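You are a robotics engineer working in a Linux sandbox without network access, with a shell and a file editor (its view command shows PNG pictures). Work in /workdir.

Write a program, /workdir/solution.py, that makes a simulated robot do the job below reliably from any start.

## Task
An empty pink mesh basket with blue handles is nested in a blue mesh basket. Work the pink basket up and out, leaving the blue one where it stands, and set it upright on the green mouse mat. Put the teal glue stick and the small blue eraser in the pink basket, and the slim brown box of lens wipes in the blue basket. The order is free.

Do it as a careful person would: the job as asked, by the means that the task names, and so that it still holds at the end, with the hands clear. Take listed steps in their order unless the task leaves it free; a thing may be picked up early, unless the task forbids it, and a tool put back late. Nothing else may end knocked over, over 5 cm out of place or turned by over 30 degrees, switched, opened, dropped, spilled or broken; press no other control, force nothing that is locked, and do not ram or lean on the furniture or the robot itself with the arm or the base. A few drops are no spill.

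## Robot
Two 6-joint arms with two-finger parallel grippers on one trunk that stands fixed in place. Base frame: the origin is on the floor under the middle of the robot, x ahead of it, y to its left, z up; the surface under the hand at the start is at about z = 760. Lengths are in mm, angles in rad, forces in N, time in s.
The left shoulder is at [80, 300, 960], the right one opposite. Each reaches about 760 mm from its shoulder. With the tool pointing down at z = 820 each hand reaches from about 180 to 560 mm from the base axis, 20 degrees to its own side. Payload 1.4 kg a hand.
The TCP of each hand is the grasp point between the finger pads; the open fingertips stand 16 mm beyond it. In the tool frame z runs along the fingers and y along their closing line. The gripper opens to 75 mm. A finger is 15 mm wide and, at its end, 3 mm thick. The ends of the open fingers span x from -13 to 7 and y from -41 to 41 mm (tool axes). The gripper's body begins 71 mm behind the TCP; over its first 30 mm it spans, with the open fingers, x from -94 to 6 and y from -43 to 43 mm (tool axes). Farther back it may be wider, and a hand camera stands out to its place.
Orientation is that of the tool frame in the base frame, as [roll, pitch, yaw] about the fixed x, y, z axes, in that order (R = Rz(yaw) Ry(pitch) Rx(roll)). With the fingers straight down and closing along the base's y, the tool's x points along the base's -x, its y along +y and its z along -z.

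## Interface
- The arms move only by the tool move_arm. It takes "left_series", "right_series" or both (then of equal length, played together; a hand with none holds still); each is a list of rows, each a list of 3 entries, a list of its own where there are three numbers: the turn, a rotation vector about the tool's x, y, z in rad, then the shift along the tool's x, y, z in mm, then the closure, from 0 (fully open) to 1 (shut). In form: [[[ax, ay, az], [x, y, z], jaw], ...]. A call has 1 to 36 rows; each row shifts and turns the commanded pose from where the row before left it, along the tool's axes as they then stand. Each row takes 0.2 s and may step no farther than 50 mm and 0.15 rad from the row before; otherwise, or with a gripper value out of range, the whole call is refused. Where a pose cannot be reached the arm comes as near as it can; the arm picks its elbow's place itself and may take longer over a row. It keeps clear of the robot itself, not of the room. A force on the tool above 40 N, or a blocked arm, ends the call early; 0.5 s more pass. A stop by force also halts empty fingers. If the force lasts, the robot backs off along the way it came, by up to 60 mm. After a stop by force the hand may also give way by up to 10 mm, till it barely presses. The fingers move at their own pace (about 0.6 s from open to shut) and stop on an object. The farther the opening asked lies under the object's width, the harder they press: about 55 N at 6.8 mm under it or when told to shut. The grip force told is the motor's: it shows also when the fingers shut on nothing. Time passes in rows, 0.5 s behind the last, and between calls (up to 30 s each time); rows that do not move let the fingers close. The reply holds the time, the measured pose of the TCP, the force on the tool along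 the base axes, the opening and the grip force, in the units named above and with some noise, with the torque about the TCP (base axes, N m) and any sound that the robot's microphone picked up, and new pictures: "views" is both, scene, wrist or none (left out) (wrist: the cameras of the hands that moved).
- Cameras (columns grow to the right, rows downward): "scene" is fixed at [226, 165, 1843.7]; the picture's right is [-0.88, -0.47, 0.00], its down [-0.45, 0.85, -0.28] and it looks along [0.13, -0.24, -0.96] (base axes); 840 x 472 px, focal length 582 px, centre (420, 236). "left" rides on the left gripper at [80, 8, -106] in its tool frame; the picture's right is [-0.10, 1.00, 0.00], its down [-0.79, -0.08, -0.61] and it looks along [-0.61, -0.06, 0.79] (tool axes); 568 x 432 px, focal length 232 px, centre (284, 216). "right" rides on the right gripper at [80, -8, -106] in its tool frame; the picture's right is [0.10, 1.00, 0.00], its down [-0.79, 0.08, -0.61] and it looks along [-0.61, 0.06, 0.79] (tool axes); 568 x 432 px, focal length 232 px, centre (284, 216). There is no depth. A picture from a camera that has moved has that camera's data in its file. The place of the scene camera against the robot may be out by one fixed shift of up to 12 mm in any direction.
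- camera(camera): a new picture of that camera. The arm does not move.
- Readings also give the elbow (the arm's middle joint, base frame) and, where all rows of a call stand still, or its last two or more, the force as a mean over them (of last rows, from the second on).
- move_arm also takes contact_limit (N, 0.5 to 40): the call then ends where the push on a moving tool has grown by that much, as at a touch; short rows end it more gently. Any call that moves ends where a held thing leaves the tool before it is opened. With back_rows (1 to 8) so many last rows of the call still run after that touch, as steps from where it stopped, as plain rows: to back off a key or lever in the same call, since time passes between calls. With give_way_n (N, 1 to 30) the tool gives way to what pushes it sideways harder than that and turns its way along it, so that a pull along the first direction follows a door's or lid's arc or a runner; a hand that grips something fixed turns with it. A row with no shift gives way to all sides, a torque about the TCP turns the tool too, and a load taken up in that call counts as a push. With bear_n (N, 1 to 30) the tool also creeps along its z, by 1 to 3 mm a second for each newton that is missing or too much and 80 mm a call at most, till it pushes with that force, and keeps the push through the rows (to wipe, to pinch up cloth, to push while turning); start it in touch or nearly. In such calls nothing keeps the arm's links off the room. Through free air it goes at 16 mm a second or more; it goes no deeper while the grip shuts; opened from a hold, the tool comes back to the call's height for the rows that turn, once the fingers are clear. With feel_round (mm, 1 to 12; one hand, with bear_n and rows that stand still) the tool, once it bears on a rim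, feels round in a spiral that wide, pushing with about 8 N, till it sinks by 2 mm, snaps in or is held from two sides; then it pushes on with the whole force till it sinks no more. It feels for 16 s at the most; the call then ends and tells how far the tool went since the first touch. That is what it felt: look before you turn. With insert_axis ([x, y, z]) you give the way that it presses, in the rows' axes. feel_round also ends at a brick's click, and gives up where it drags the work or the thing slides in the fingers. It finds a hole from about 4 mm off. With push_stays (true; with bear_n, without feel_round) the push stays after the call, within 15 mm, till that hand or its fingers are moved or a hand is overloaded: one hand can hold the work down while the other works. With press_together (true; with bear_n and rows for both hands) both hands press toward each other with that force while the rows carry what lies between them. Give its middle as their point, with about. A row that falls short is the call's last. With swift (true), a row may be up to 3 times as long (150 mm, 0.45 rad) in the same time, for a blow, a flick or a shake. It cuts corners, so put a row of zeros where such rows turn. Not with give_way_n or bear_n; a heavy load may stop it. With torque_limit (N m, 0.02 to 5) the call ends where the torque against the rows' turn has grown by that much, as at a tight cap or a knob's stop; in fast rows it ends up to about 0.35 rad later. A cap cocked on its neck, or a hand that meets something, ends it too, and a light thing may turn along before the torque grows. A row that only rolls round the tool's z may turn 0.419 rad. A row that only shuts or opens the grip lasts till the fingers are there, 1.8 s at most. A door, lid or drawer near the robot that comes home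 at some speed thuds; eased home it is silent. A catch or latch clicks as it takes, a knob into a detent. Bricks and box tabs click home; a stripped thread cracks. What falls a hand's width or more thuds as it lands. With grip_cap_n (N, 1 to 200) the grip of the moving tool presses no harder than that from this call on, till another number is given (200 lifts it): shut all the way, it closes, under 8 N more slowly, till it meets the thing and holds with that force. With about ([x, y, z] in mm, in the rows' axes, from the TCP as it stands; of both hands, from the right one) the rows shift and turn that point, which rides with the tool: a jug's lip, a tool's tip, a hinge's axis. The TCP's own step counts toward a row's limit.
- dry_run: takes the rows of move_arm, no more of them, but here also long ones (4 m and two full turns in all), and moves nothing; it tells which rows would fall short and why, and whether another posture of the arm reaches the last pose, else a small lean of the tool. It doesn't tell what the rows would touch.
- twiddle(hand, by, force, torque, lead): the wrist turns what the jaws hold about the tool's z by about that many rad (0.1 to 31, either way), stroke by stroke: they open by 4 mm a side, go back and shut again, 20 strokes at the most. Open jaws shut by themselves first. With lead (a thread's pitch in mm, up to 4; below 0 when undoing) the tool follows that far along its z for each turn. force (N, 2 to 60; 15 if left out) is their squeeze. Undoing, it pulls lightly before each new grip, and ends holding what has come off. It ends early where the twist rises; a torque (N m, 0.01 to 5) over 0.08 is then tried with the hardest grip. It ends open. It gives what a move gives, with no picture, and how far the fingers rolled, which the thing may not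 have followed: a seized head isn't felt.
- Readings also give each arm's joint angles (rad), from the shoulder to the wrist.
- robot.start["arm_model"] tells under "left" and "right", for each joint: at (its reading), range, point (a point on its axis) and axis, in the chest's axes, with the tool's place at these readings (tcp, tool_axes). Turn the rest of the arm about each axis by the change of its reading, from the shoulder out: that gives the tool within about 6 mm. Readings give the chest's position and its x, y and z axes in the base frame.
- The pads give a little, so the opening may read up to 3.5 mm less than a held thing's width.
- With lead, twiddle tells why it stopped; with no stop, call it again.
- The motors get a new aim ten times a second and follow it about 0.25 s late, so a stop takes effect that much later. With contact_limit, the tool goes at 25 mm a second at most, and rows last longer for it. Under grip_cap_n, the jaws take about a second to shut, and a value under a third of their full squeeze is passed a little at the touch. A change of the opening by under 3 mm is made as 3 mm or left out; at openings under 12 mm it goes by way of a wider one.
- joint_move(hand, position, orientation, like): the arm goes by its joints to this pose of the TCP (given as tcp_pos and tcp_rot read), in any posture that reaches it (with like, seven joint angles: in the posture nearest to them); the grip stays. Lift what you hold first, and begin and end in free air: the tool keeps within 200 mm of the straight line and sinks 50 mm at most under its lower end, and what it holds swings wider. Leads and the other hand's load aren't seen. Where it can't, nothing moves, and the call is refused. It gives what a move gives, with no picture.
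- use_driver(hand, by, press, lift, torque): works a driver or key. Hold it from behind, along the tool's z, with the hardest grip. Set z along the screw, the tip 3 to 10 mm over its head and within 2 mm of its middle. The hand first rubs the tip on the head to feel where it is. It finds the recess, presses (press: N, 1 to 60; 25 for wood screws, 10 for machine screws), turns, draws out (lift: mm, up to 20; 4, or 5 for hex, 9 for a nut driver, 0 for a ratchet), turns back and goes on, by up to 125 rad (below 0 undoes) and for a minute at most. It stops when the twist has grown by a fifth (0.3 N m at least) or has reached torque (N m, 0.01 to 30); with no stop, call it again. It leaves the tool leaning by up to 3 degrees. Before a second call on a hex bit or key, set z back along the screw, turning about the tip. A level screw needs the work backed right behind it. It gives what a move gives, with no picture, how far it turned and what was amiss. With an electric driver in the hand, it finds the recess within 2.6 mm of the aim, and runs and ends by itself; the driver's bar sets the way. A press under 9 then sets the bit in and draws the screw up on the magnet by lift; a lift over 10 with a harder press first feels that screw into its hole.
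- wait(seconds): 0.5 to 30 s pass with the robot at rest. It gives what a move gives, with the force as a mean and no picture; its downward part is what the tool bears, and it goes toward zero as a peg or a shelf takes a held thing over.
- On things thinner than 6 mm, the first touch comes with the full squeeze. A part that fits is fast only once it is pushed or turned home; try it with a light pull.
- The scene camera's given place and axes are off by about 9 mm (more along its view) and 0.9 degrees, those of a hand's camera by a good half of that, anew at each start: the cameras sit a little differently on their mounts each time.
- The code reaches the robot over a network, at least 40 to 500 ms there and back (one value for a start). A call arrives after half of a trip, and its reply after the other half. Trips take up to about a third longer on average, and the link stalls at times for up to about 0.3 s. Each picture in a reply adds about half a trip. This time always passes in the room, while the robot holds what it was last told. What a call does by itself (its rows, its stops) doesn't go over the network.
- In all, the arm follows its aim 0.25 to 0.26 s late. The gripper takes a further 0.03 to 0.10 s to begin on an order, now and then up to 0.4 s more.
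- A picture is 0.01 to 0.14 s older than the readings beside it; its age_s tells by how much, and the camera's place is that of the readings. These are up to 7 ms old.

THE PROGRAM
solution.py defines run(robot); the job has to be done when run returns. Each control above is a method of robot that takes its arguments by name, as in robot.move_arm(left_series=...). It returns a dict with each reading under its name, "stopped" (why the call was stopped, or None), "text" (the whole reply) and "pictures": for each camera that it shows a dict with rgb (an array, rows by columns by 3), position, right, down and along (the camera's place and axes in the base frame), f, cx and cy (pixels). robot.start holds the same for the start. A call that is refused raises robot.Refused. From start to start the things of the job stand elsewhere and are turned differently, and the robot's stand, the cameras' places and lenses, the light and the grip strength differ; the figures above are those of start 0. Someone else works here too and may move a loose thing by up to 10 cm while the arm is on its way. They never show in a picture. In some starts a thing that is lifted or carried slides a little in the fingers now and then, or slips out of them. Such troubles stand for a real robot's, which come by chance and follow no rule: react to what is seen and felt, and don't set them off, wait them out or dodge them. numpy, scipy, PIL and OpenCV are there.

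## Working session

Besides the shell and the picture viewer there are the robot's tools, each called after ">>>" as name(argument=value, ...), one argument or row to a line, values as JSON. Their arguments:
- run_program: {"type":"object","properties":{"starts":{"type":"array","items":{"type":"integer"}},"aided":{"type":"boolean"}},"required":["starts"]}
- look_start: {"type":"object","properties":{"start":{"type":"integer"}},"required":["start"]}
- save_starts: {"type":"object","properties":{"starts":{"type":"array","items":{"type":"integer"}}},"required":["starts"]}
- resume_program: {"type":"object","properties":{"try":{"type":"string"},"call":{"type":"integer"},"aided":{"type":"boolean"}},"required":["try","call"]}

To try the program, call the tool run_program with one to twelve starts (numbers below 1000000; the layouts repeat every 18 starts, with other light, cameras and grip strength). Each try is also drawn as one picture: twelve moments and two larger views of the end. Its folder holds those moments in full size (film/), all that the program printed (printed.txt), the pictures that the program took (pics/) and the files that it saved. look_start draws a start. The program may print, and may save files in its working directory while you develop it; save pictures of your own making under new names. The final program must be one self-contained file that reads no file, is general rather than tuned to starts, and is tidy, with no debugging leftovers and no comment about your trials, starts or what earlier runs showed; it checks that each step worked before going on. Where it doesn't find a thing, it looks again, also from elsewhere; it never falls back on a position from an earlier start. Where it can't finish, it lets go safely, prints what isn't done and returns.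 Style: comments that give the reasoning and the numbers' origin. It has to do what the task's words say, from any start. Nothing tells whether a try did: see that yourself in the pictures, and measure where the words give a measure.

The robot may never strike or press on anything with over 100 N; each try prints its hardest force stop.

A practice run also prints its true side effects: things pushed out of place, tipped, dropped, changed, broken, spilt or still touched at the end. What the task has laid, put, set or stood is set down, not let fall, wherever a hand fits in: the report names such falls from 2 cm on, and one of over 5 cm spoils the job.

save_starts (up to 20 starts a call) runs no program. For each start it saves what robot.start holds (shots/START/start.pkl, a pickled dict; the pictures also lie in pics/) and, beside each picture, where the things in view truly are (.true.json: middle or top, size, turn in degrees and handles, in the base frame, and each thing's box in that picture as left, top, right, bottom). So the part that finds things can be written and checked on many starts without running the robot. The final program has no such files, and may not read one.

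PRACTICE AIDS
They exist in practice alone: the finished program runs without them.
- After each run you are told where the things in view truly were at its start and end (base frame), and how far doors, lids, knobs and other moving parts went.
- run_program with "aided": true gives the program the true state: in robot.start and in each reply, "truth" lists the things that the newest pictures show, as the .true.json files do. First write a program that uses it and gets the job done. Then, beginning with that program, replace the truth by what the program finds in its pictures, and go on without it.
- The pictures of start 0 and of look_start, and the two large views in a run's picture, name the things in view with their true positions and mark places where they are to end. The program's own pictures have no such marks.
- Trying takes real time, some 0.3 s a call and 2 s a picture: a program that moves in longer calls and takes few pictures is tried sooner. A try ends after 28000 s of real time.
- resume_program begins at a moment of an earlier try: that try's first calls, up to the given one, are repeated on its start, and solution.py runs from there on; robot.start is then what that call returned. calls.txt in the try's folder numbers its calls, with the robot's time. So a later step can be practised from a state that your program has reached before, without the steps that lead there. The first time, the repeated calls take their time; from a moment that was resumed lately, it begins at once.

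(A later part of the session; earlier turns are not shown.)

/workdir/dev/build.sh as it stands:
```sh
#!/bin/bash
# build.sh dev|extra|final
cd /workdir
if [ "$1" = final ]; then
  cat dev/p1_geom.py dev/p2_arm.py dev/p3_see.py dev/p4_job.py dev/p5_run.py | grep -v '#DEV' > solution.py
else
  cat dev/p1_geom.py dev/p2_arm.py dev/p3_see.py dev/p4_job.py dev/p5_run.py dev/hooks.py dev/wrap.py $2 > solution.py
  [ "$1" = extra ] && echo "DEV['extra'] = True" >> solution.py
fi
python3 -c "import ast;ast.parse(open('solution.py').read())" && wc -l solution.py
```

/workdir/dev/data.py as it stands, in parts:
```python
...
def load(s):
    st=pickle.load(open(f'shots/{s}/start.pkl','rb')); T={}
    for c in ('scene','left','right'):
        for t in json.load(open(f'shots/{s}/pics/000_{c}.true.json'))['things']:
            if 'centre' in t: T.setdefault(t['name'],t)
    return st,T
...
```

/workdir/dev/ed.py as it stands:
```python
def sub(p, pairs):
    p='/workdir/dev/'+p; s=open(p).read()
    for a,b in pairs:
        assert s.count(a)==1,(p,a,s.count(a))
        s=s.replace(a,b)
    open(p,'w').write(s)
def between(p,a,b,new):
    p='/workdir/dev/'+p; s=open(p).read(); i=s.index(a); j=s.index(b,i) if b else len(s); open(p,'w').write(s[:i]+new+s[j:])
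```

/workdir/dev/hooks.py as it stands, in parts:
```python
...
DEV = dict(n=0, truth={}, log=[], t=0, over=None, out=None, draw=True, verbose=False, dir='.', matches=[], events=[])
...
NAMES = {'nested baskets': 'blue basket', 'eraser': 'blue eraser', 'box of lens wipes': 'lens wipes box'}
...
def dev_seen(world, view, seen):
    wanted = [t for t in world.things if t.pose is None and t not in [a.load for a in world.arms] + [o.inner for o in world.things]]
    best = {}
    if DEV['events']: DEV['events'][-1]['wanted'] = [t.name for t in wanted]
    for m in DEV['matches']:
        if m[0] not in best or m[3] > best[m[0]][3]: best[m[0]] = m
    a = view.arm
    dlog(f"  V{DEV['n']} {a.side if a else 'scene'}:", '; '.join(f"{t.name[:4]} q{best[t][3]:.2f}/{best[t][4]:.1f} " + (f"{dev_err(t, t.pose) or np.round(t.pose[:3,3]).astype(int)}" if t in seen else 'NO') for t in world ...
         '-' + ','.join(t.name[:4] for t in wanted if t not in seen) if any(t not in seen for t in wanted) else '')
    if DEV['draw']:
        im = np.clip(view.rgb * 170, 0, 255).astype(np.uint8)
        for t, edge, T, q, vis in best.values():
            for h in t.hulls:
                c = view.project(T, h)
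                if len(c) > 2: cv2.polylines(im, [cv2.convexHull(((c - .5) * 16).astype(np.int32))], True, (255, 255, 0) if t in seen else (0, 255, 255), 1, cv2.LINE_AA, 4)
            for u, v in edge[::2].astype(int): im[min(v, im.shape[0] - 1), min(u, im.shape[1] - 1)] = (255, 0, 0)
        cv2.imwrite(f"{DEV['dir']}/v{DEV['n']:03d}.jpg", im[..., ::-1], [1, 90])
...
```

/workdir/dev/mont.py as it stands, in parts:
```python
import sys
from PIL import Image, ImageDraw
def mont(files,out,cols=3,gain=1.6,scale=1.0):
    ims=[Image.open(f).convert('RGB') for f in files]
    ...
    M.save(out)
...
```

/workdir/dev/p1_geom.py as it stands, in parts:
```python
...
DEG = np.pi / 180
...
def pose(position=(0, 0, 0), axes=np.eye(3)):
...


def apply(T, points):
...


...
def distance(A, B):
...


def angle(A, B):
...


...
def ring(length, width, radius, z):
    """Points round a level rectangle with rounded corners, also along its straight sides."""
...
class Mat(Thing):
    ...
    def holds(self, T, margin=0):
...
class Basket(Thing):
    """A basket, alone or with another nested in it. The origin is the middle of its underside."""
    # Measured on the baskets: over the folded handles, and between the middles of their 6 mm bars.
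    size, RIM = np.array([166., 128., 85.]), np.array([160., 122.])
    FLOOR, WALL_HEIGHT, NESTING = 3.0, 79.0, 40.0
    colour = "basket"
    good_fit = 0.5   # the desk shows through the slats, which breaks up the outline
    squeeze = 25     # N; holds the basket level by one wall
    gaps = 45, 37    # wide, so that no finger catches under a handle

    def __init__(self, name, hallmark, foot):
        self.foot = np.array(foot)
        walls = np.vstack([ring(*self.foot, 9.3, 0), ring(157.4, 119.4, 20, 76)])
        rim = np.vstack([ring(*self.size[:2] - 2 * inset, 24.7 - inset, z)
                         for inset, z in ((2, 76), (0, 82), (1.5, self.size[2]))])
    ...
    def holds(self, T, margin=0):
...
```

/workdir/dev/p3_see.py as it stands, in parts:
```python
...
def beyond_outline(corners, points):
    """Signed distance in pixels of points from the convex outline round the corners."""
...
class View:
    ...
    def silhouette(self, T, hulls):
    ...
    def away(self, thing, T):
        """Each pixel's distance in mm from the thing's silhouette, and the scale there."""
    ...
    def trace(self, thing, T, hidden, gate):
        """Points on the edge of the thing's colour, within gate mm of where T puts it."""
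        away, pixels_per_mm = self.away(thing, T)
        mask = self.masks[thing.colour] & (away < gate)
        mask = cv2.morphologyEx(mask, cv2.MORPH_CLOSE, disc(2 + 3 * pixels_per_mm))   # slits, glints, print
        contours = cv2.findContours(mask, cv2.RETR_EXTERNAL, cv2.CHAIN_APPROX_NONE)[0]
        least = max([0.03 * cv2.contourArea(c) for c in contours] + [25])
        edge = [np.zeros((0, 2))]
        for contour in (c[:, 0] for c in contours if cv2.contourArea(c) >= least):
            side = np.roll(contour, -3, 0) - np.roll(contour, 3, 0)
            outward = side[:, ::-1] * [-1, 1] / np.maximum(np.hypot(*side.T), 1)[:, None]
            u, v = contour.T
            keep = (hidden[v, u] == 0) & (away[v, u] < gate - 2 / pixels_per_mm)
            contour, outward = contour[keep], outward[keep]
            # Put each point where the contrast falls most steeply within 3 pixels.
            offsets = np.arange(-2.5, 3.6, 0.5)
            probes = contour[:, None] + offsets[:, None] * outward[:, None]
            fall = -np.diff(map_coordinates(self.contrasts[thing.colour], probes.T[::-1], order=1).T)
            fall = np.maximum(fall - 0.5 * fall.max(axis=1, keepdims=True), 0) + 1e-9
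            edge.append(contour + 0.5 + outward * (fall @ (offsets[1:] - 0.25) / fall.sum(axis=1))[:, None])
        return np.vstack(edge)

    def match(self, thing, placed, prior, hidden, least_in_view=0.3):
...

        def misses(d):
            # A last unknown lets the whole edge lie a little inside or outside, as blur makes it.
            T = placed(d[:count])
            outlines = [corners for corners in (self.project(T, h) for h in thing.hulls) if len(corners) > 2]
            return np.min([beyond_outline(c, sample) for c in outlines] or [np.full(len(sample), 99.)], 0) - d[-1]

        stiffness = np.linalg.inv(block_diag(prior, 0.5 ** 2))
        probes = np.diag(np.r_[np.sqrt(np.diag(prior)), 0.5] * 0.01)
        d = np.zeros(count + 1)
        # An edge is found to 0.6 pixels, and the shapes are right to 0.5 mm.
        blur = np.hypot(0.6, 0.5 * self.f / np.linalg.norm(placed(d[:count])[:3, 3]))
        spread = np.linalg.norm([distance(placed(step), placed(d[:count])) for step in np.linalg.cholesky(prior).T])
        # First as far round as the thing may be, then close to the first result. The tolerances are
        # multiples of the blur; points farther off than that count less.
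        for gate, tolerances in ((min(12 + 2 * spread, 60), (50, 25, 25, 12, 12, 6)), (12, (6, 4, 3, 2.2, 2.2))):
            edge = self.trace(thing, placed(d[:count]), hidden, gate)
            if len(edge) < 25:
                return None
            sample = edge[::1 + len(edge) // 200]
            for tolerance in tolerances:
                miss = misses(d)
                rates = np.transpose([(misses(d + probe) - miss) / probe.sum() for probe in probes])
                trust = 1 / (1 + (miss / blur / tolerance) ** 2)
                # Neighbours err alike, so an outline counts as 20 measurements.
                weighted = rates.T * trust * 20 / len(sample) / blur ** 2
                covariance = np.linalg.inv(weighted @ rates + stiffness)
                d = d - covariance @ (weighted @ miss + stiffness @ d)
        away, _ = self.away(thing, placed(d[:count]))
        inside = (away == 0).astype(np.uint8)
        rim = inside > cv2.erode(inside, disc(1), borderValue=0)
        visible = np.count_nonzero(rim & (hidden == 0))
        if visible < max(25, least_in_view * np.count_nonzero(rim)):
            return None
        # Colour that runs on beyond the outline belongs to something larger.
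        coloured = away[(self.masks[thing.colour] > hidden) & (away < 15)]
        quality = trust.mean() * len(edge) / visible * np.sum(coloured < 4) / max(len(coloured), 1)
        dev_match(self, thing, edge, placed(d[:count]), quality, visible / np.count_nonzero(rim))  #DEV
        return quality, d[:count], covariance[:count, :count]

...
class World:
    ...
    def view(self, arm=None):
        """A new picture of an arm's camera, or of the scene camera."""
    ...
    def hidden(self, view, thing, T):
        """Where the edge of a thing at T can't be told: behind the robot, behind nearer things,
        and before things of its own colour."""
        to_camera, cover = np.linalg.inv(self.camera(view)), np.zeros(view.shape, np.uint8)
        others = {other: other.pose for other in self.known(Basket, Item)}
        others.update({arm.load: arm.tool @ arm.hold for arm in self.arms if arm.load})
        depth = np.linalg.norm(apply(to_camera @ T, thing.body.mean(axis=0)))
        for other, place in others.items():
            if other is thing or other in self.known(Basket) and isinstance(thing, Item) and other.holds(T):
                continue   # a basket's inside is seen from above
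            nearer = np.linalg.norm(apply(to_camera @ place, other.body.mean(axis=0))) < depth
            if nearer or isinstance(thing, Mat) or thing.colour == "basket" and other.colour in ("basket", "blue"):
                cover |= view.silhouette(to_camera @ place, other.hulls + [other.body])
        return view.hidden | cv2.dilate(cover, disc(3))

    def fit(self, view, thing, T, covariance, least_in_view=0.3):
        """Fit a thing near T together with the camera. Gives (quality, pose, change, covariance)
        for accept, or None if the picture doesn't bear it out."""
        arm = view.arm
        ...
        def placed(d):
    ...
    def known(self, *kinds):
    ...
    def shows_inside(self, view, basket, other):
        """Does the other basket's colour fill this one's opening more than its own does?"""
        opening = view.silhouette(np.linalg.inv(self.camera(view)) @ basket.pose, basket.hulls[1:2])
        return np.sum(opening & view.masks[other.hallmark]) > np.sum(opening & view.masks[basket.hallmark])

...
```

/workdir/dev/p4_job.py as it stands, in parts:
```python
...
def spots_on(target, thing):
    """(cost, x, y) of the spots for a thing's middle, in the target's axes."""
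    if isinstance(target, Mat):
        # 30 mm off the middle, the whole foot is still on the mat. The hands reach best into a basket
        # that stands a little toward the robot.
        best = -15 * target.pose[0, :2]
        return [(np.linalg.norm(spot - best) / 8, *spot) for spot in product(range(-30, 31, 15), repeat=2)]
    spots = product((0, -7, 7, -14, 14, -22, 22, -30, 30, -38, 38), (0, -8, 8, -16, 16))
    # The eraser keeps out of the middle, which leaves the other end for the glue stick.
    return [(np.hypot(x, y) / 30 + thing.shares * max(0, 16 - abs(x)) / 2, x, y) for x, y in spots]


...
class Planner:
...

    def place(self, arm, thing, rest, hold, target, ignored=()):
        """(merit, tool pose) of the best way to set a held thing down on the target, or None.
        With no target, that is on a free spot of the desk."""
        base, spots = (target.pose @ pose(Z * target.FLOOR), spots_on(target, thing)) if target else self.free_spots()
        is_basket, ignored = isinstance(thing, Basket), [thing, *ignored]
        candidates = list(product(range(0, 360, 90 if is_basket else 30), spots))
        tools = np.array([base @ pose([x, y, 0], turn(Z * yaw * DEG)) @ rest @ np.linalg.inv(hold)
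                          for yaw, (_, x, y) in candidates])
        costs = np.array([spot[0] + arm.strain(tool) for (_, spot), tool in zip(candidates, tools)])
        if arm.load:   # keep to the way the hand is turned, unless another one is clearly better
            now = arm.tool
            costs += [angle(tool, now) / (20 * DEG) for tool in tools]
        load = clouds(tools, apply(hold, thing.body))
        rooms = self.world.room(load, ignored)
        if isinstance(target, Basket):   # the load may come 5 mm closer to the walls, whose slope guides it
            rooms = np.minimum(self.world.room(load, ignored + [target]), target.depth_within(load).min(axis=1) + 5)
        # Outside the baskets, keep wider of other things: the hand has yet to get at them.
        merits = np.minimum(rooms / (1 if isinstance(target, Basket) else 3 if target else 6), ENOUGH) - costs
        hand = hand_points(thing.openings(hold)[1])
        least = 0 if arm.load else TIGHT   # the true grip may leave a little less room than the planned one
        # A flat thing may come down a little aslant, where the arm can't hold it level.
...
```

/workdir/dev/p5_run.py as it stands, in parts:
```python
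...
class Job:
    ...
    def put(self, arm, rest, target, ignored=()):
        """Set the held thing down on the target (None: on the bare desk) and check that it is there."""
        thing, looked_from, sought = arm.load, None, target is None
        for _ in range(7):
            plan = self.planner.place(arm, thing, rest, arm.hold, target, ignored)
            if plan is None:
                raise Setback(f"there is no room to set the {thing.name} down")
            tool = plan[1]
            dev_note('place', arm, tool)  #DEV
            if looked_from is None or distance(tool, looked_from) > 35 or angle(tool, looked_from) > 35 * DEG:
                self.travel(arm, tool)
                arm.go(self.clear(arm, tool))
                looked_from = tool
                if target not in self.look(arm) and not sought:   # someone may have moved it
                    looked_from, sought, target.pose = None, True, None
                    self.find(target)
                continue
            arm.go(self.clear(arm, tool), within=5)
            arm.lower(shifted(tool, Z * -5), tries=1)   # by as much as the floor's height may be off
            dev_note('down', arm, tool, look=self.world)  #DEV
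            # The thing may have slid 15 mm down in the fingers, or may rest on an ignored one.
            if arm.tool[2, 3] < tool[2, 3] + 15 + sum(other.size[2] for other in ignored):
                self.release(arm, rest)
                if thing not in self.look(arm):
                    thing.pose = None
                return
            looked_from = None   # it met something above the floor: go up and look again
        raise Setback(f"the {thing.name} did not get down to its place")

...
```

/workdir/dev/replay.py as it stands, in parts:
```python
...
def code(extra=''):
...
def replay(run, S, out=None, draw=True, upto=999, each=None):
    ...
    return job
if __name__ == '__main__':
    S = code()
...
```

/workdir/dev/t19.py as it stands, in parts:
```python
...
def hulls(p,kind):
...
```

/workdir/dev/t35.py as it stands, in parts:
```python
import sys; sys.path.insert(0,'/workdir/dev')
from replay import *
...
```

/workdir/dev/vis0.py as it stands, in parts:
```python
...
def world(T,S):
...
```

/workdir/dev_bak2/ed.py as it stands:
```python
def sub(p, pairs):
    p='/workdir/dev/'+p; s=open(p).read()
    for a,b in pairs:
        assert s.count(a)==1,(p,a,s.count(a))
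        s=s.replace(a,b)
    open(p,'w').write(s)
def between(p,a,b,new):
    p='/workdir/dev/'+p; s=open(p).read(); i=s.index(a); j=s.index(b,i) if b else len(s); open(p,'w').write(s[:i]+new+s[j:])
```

View /workdir/pics/v.png

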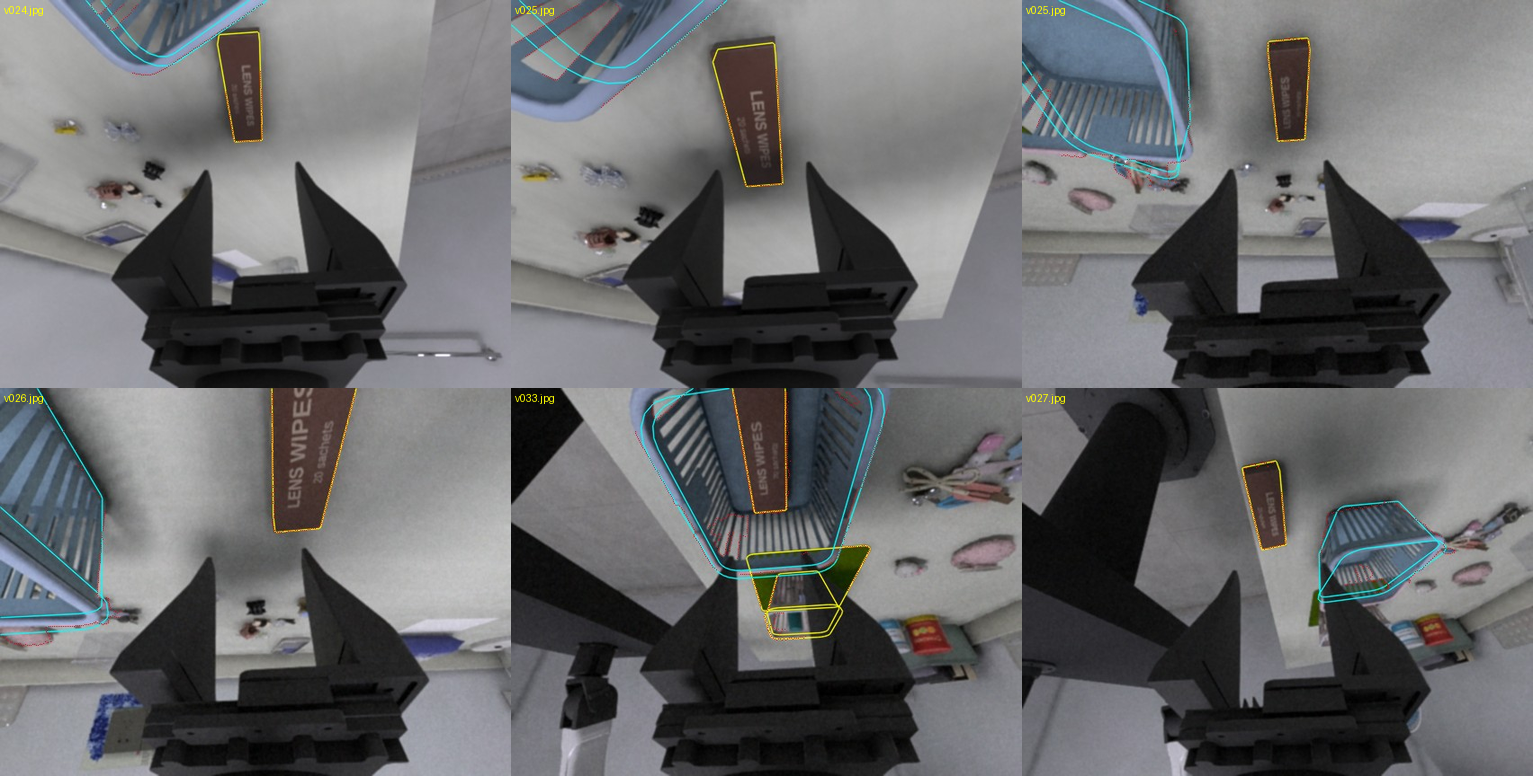

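```bash
cd /workdir && cat > dev/t36.py <<'E'
# replay many runs; summary of perception.  t36.py tag runs...
import sys,re; sys.path.insert(0,'/workdir/dev')
from replay import *
import numpy as np
from multiprocessing import Pool
def one(run):
    S=code(); rec=[]
    def each(e,job,v,seen):
        best={}
        for m in S.DEV['matches']:
            if m[0] not in best or m[3]>best[m[0]][3]: best[m[0]]=m
        errs={}
        for t in job.world.things:
            tr=S.DEV['truth'].get(S.NAMES.get(t.name,t.name))
            if tr and t.pose is not None: errs[t.name]=t.pose[:2,3]-tr['centre'][:2]
        for t,m in best.items():
            if v.arm and t is v.arm.load: continue
            others=[d for n,d in errs.items() if n!=t.name and n in [s.name for s in seen]]
            rel=np.linalg.norm(errs[t.name]-np.median(others,axis=0)) if t in seen and t.name in errs and others else np.nan
            rec.append((os.path.basename(run),e['n'],e['side'] or 'scene',t.name[:4],m[3],t in seen,rel))
    replay(run,S,each=each); return rec
if __name__=='__main__':
    tag=sys.argv[1]
    with Pool(2) as p: R=sum(p.map(one,sys.argv[2:]),[])
    pickle.dump(R,open(f'off/perc_{tag}.pkl','wb'))
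    for cam in ('hand','scene'):
      for n in ('gree','blue','pink','box ','eras','glue'):
        A=[r for r in R if r[3]==n and (r[2]=='scene')==(cam=='scene')]; ok=[r for r in A if r[5]]; rel=np.array([r[6] for r in ok]); rel=rel[~np.isnan(rel)]
        if len(rel): print(f"{cam} {n} seen {len(ok)}/{len(A)} q {np.mean([r[4] for r in ok]):.2f} rel med {np.median(rel):.1f} p90 {np.percentile(rel,90):.1f} max {rel.max():.1f}")
    print([(r[0][1:3]+'s'+r[0][9:],r[1],r[3],int(r[6])) for r in R if r[6]>11])
E
export OMP_NUM_THREADS=1 OPENBLAS_NUM_THREADS=1; time python3 dev/t36.py a runs/009_start* runs/010_start*
```

```text
hand gree seen 94/113 q 0.98 rel med 2.2 p90 4.8 max 19.3
hand blue seen 118/128 q 0.81 rel med 3.3 p90 7.0 max 22.3
hand pink seen 104/111 q 0.81 rel med 2.6 p90 6.8 max 19.5
hand box  seen 37/39 q 0.87 rel med 5.1 p90 8.9 max 22.3
hand eras seen 59/76 q 0.85 rel med 2.6 p90 7.0 max 20.2
hand glue seen 70/70 q 0.90 rel med 1.9 p90 4.9 max 9.3
scene pink seen 19/19 q 0.83 rel med 1.0 p90 2.2 max 4.7
scene box  seen 31/32 q 0.88 rel med 5.2 p90 9.7 max 16.4
scene eras seen 34/34 q 0.85 rel med 2.4 p90 5.0 max 10.6
scene glue seen 34/34 q 0.87 rel med 1.5 p90 3.5 max 6.0
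[('09s2', 16, 'pink', 19), ('09s2', 16, 'eras', 19), ('09s4', 3, 'box ', 11), ('09s5', 16, 'eras', 14), ('09s5', 18, 'eras', 20), ('10s10', 32, 'blue', 22), ('10s10', 32, 'box ', 22), ('10s11', 1, 'box ', 16), ('10s11', 2, 'gree', 19), ('10s11', 2, 'blue', 19), ('10s11', 3, 'gree', 18), ('10s11', 3, 'blue', 18), ('10s11', 5, 'gree', 18), ('10s11', 5, 'blue', 18), ('10s11', 17, 'blue', 12), ('10s11', 21, 'blue', 11)]
real	0m41.006s
user	1m17.172s
sys	0m1.318s
```

```bash
cd /workdir && python3 - <<'E'
import sys; sys.path.insert(0,'dev')
from ed import *
sub('p3_see.py',[
('''        """Points on the edge of the thing's colour, within gate mm of where T puts it."""''',
'''        """Points on the edge of the thing's colour within gate mm of where T puts it, each with
        the outward direction there."""'''),
("        edge = [np.zeros((0, 2))]\n","        edge = [np.zeros((0, 4))]\n"),
('''            edge.append(contour + 0.5 + outward * (fall @ (offsets[1:] - 0.25) / fall.sum(axis=1))[:, None])''',
'''            offset = fall @ (offsets[1:] - 0.25) / fall.sum(axis=1)
            edge.append(np.c_[contour + 0.5 + outward * offset[:, None], outward])'''),
('''        def misses(d):
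''','''        def misses(d, points):
'''),
("np.min([beyond_outline(c, sample) for c in outlines] or [np.full(len(sample), 99.)], 0) - d[-1]","np.min([beyond_outline(c, points) for c in outlines] or [np.full(len(points), 99.)], 0) - d[-1]"),
])
between('p3_see.py','        # An edge is found to 0.6','        away, _ = self.away(thing, placed','''        # An edge is found to 0.6 pixels, and the shapes are right to 0.5 mm.
        pixels_per_mm = self.f / np.linalg.norm(placed(d[:count])[:3, 3])
        blur = np.hypot(0.6, 0.5 * pixels_per_mm)
        spread = np.linalg.norm([distance(placed(step), placed(d[:count])) for step in np.linalg.cholesky(prior).T])
        # First as far round as the thing may be, then close to the first result. Points that miss the
        # outline by more than the tolerance (pixels) count less, and it narrows from step to step.
        for gate, tolerances in (
                (min(12 + 2 * spread, 60), np.geomspace(np.clip(spread * pixels_per_mm, 8, 40), 5, 6)),
                (12, blur * np.array([6, 4, 3, 2.2, 2.2]))):
            edge = self.trace(thing, placed(d[:count]), hidden, gate)
            if len(edge) < 25:
                return None
            sample, outward = np.hsplit(edge[::1 + len(edge) // 200], 2)
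            for tolerance in tolerances:
                miss = misses(d, sample)
                rates = np.transpose([(misses(d + probe, sample) - miss) / probe.sum() for probe in probes])
                # Edges that face another way than the outline are those of slits or of what is in front.
                trust = (misses(d, sample + outward) - miss > 0.5) / (1 + (miss / tolerance) ** 2)
                # Neighbours err alike, so an outline counts as 20 measurements.
                weighted = rates.T * trust * 20 / len(sample) / (tolerance / 2.2) ** 2
                covariance = np.linalg.inv(weighted @ rates + stiffness)
                d = d - covariance @ (weighted @ miss + stiffness @ d)
''')
sub('hooks.py',[("for u, v in edge[::2].astype(int)","for u, v in edge[::2, :2].astype(int)")])
E
export OMP_NUM_THREADS=1 OPENBLAS_NUM_THREADS=1; time python3 dev/t36.py b runs/009_start* runs/010_start*
```

```text
hand gree seen 102/103 q 0.98 rel med 1.8 p90 4.7 max 12.8
hand blue seen 125/126 q 0.81 rel med 3.0 p90 7.3 max 22.3
hand pink seen 109/109 q 0.82 rel med 2.2 p90 5.3 max 11.0
hand box  seen 37/39 q 0.86 rel med 4.1 p90 7.9 max 22.3
hand eras seen 59/76 q 0.85 rel med 1.8 p90 6.1 max 11.0
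hand glue seen 70/70 q 0.91 rel med 1.7 p90 4.6 max 5.5
scene pink seen 19/19 q 0.82 rel med 1.1 p90 2.2 max 3.5
scene box  seen 31/32 q 0.88 rel med 4.6 p90 9.7 max 13.4
scene eras seen 34/34 q 0.85 rel med 2.3 p90 4.4 max 8.6
scene glue seen 34/34 q 0.87 rel med 1.3 p90 3.3 max 5.0
[('09s5', 24, 'box ', 13), ('10s10', 32, 'blue', 22), ('10s10', 32, 'box ', 22), ('10s11', 1, 'box ', 13), ('10s11', 2, 'gree', 12), ('10s11', 2, 'blue', 12), ('10s11', 3, 'gree', 11), ('10s11', 3, 'blue', 11)]
real	0m39.305s
user	1m16.279s
sys	0m0.686s
```

```bash
cd /workdir && python3 - <<'E'
import pickle
R=pickle.load(open('off/perc_b.pkl','rb'))
print([(r[0][1:3]+'s'+r[0][9:],r[1],r[2][0],r[3],round(r[4],2)) for r in R if not r[5]])
E
grep -A2 -B3 "V32" off/010_start10/dev.txt | cut -c1-200; python3 dev/mont.py 3 1.0 0.9 off/010_start10/v032.jpg off/010_start10/v030.jpg off/010_start10/v017.jpg off/010_start7/v016.jpg off/010_start8/v016.jpg off/010_start6/v018.jpg
```

```text
[('09s0', 27, 'r', 'eras', np.float64(0.52)), ('09s1', 2, 'r', 'box ', np.float64(0.72)), ('09s1', 3, 'r', 'box ', np.float64(0.22)), ('09s1', 14, 'r', 'blue', np.float64(0.15)), ('09s1', 16, 'r', 'eras', np.float64(0.6)), ('09s1', 17, 'r', 'eras', np.float64(0.15)), ('09s1', 18, 'r', 'eras', np.float64(0.2)), ('09s1', 28, 's', 'box ', np.float64(0.15)), ('09s2', 16, 'r', 'eras', np.float64(0.64)), ('09s4', 26, 'r', 'eras', np.float64(0.66)), ('09s5', 23, 'r', 'eras', np.float64(0.61)), ('10s10', 17, 'r', 'eras', np.float64(0.54)), ('10s11', 23, 'r', 'eras', np.float64(0.5)), ('10s6', 18, 'r', 'eras', np.float64(0.58)), ('10s6', 20, 'r', 'eras', np.float64(0.6)), ('10s6', 21, 'r', 'eras', np.float64(0.56)), ('10s7', 16, 'r', 'eras', np.float64(0.67)), ('10s7', 19, 'r', 'eras', np.float64(0.06)), ('10s8', 16, 'r',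 'gree', np.float64(0.21)), ('10s8', 16, 'r', 'eras', np.float64(0.65)), ('10s8', 18, 'r', 'eras', np.float64(0.23)), ('10s8', 19, 'r', 'eras', np.float64(0.15))]
  V27 left: blue q0.95/0.5 e[1 5 0]0d; box  q0.88/0.9 e[0 5 0]1d 
    load box of lens wipes q 0.95 [ 0.3 -0.4  1.2] [-0.2  0.1 -0.4] tilt 0 e[ 0 -1 1]2d tilt1
  V30 left: blue q0.90/0.7 e[1 5 0]0d 
  V32 left: blue q0.87/0.7 e[1 4 0]0d; box  q0.77/1.0 e[ 1 -18 0]-0d 
  V33 scene: gree q0.98/1.0 [ 541 -178  760]; blue q0.98/1.0 [490 102 760]; pink q0.94/1.0 e[2 3 0]-0d; box  q0.89/1.0 e[2 5 0]-0d; eras q0.86/1.0 e[2 2 0]0d; glue q0.88/1.0 e[3 3 0] 
```

View /workdir/pics/v.png

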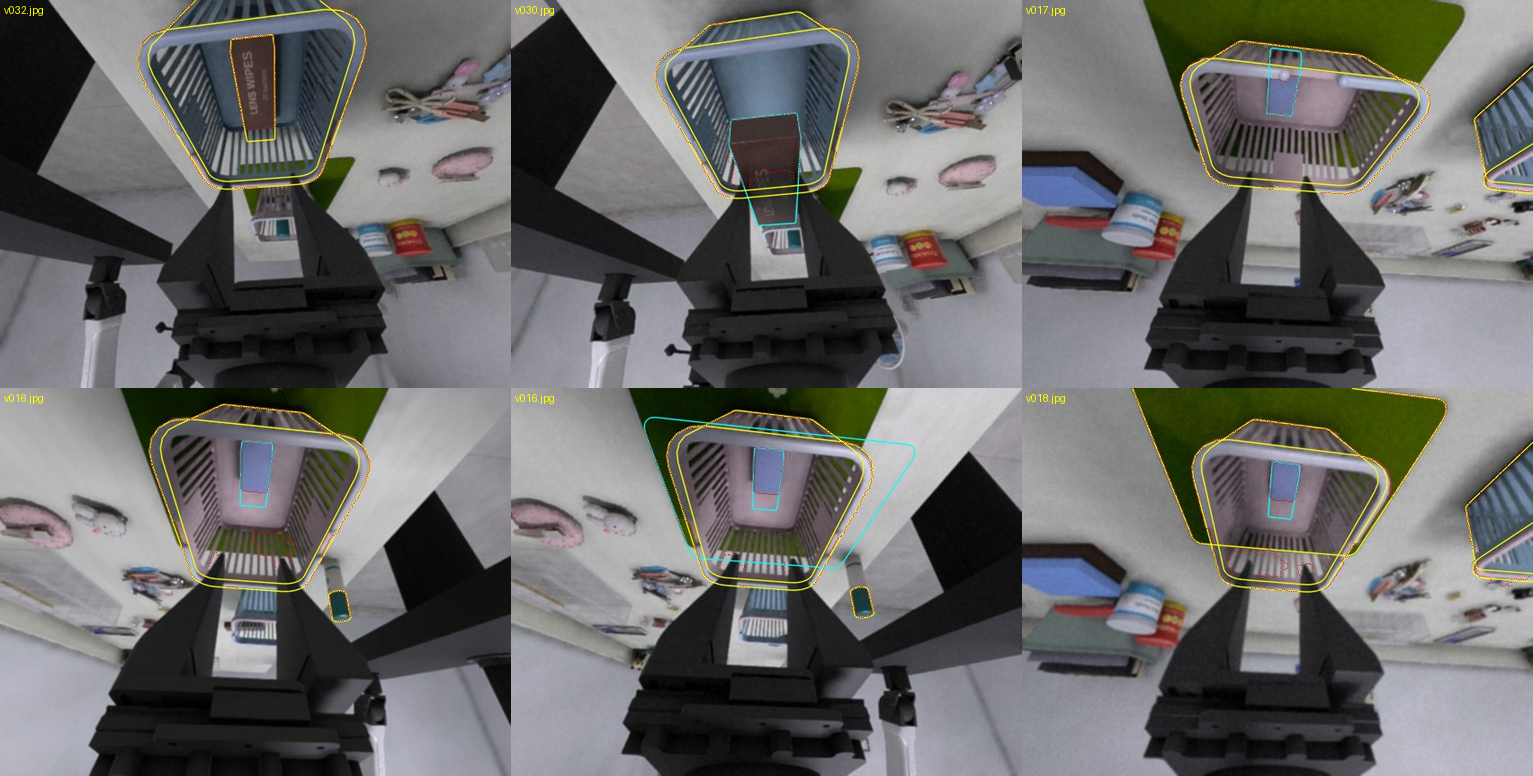

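```bash
cd /workdir && python3 - <<'E'
import sys; sys.path.insert(0,'dev')
from ed import *
between('p3_see.py','''            if other is thing or other in self.known(Basket)''','        return view.hidden |','''            nearer = np.linalg.norm(apply(to_camera @ place, other.body.mean(axis=0))) < depth
            alike = thing.colour == "basket" and other.colour in ("basket", "blue")
            shape = view.silhouette(to_camera @ place, other.hulls + [other.body])
            if isinstance(thing, Item) and other in self.known(Basket) and other.holds(T):
                cover |= shape > view.silhouette(to_camera @ place, [other.MOUTH])   # it is seen through the mouth
            elif other is not thing and (nearer or alike or isinstance(thing, Mat)):
                cover |= shape
''')
sub('p3_see.py',[("@ basket.pose, basket.hulls[1:2])","@ basket.pose, [basket.MOUTH])")])
sub('p1_geom.py',[("    FLOOR, WALL_HEIGHT, NESTING = 3.0, 79.0, 40.0\n","    FLOOR, WALL_HEIGHT, NESTING = 3.0, 79.0, 40.0\n    MOUTH = ring(*RIM - 6, 18, 82)\n")])
E
export OMP_NUM_THREADS=1 OPENBLAS_NUM_THREADS=1; python3 dev/t36.py c runs/009_start* runs/010_start*; python3 - <<'E'
import pickle
R=pickle.load(open('off/perc_c.pkl','rb'))
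print([(r[0][1:3]+'s'+r[0][9:],r[1],r[2][0],r[3],round(float(r[4]),2)) for r in R if not r[5]])
E
grep "V1 \|V2 \|V3 \|V28" off/009_start1/dev.txt | cut -c1-200; python3 dev/mont.py 2 1.0 0.9 off/009_start1/v001.jpg off/009_start1/v028.jpg off/009_start1/v002.jpg off/009_start1/v003.jpg
```

```text
hand gree seen 102/103 q 0.98 rel med 1.8 p90 4.7 max 12.8
hand blue seen 125/126 q 0.81 rel med 3.0 p90 7.3 max 12.8
hand pink seen 109/109 q 0.82 rel med 2.0 p90 4.9 max 8.6
hand box  seen 37/39 q 0.88 rel med 4.0 p90 6.7 max 10.2
hand eras seen 69/69 q 0.89 rel med 1.7 p90 4.0 max 8.6
hand glue seen 70/70 q 0.91 rel med 1.6 p90 4.7 max 5.5
scene pink seen 19/19 q 0.83 rel med 0.9 p90 2.0 max 3.4
scene box  seen 31/32 q 0.89 rel med 4.6 p90 9.6 max 13.6
scene eras seen 32/32 q 0.87 rel med 1.9 p90 4.5 max 8.6
scene glue seen 34/34 q 0.87 rel med 1.2 p90 3.3 max 5.0
[('09s3', 31, 'box ', 11), ('09s5', 24, 'box ', 13), ('10s11', 1, 'box ', 13), ('10s11', 2, 'gree', 12), ('10s11', 2, 'blue', 12), ('10s11', 3, 'gree', 11), ('10s11', 3, 'blue', 11)]
[('09s1', 2, 'r', 'box ', 0.72), ('09s1', 3, 'r', 'box ', 0.22), ('09s1', 14, 'r', 'blue', 0.15), ('09s1', 28, 's', 'box ', 0.15), ('10s8', 16, 'r', 'gree', 0.21)]
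  V1 scene: gree q0.85/1.0 [ 588 -180  760]; blue q0.89/0.9 [537 100 760]; eras q0.79/1.0 e[-4 -5 0]1d; glue q0.94/1.0 e[-4 -1 0] -box 
  V2 right: gree q0.95/0.5 e[ 7 -1 -1]0d; blue q0.83/0.8 e[5 0 0]1d; box  q0.72/0.5 NO; glue q0.96/0.6 e[5 0 0] -box 
  V3 right: gree q1.00/0.5 e[ 7 -1 -1]-0d; blue q0.79/0.9 e[6 0 0]0d; box  q0.22/0.5 NO -box 
  V28 scene: gree q1.07/0.6 [ 595 -179  760]; blue q0.93/1.0 [542  97 760]; pink q0.81/1.0 e[5 1 0]1d; box  q0.15/1.0 NO; glue q0.92/1.0 e[5 0 0] 
```

View /workdir/pics/v.png

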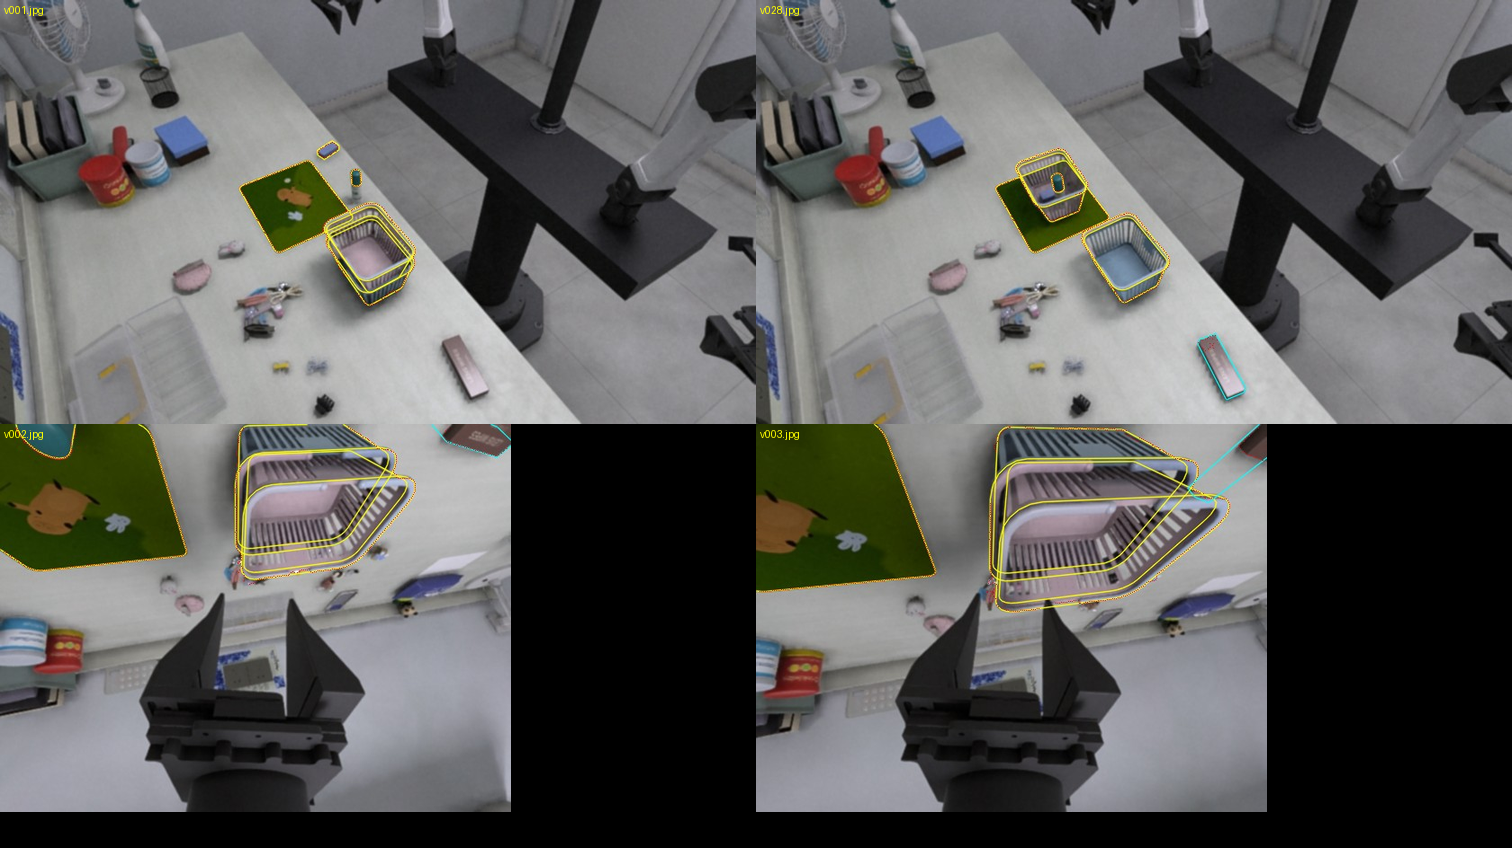

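```bash
cd /workdir && python3 - <<'E'
import sys; sys.path.insert(0,'dev')
from ed import *
sub('p4_job.py',[
('''        # 30 mm off the middle, the whole foot is still on the mat. The hands reach best into a basket
        # that stands a little toward the robot.
        best = -15 * target.pose[0, :2]
        return [(np.linalg.norm(spot - best) / 8, *spot) for spot in product(range(-30, 31, 15), repeat=2)]
''','''        # 24 mm off the middle, the whole foot is still well on the mat. The hands reach best into a
        # basket that stands toward the robot.
        best = -24 * target.pose[0, :2]
        return [(np.linalg.norm(spot - best) / 6, *spot) for spot in product(range(-24, 25, 12), repeat=2)]
'''),
('''    def place(self, arm, thing, rest, hold, target, ignored=()):
        """(merit, tool pose) of the best way to set a held thing down on the target, or None.
        With no target, that is on a free spot of the desk."""''',
'''    def place(self, arm, thing, rest, hold, target, ignored=(), like=None):
        """(merit, tool pose) of the best way to set a held thing down on the target, or None.
        With no target, that is on a free spot of the desk. The hand keeps the turn of the pose
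        like, unless another one is clearly better."""'''),
('''        if arm.load:   # keep to the way the hand is turned, unless another one is clearly better
            now = arm.tool
            costs += [angle(tool, now) / (20 * DEG) for tool in tools]
''','''        if like is not None:
            costs += [angle(tool, like) / (20 * DEG) for tool in tools]
'''),
])
sub('p5_run.py',[
("thing, looked_from, sought = arm.load, None, target is None","thing, tool, looked_from, sought = arm.load, arm.tool, None, target is None"),
("arm.hold, target, ignored)\n            if plan is None:","arm.hold, target, ignored, like=tool)\n            if plan is None:"),
])
E
cd dev; export OMP_NUM_THREADS=1 OPENBLAS_NUM_THREADS=1; (python3 t16.py 0 1 3 5 6 9 > ../off/a.txt &  python3 t16.py 11 12 14 15 16 17 > ../off/b.txt; wait); cat ../off/a.txt ../off/b.txt; cd ..; dev/build.sh extra
```

```text
 0 | r h0p20r13 100>h0 52,48 @0,-24 | r h-40p22r0 14>h90 9,8 @22,0 | r h-15p30r0 37>h17 15,8 @-38,-16 | l h-71p22r0 68>h-90 6,4 @0,0
 1 | r h0p28r13 82>h-0 96,48 @0,-12 | r h15p22r0 33>h90 9,8 @22,0 | r h15p30r-0 35>h13 15,8 @-38,-16 | l h80p22r-0 49>h-90 6,4 @0,0
 3 | r h0p20r13 71>h0 93,40 @0,-24 | r h9p38r-0 16>h90 4,16 @-14,0 | r h45p30r-0 54>h-0 14,8 @38,-16 | l h17p22r0 100>h-90 6,4 @0,0
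 5 | r h0p20r13 18>h0 100,52 @0,-24 | r h45p30r-0 15>h90 8,16 @-14,0 | r h30p30r-0 21>h-5 15,8 @38,-16 | l h49p15r0 19>h-90 6,4 @0,0
 6 | r h0p20r13 100>h0 92,66 @0,-24 | r h-10p30r-0 13>h0 8,8 @14,0 | r h15p30r-0 52>h12 20,8 @-30,-16 | l h-89p22r9 20>h-90 5,4 @0,8
 9 | r h0p20r13 8>h0 100,61 @0,-24 | r h-47p22r-0 28>h90 9,8 @22,0 | r h60p30r0 15>h17 15,8 @-38,-16 | l h49p15r-9 16>h-90 5,-3 @-7,-8
11 | r h0p20r13 100>h0 100,56 @0,-24 | r h75p30r0 13>h90 8,16 @-14,0 | r h30p30r-0 40>h4 13,8 @38,-16 | l h66p15r-0 12>h-90 6,4 @0,0
12 | r h0p20r13 39>h0 100,75 @0,-24 | r h-23p30r0 22>h-0 8,8 @14,0 | r h45p30r-0 18>h6 22,8 @-30,-16 | l h-44p22r0 42>h-90 6,4 @0,0
14 | r h0p20r13 98>h0 100,50 @0,0 | r h86p15r-9 17>h90 5,8 @22,8 | r h15p30r-0 39>h10 15,8 @-38,-16 | l h71p22r0 76>h-90 6,4 @0,0
15 | r h0p20r13 68>h0 100,67 @0,-24 | r h54p30r-9 22>h-0 7,8 @22,0 | r h30p30r-0 27>h-1 24,8 @-22,-16 | l h26p22r-0 46>h-90 6,4 @0,0
16 | r h0p20r13 79>h0 100,48 @0,-24 | r h32p30r-9 14>h-0 6,-0 @22,8 | r h45p30r-0 40>h25 16,8 @-22,-16 | l h100p15r0 18>h-90 6,4 @0,0
17 | r h0p20r13 84>h0 100,48 @0,0 | r h-73p22r9 17>h-0 5,-0 @-22,-8 | r h15p30r-0 35>h6 22,8 @22,-16 | l h26p22r-0 100>h-90 6,4 @0,0
1327 solution.py
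```

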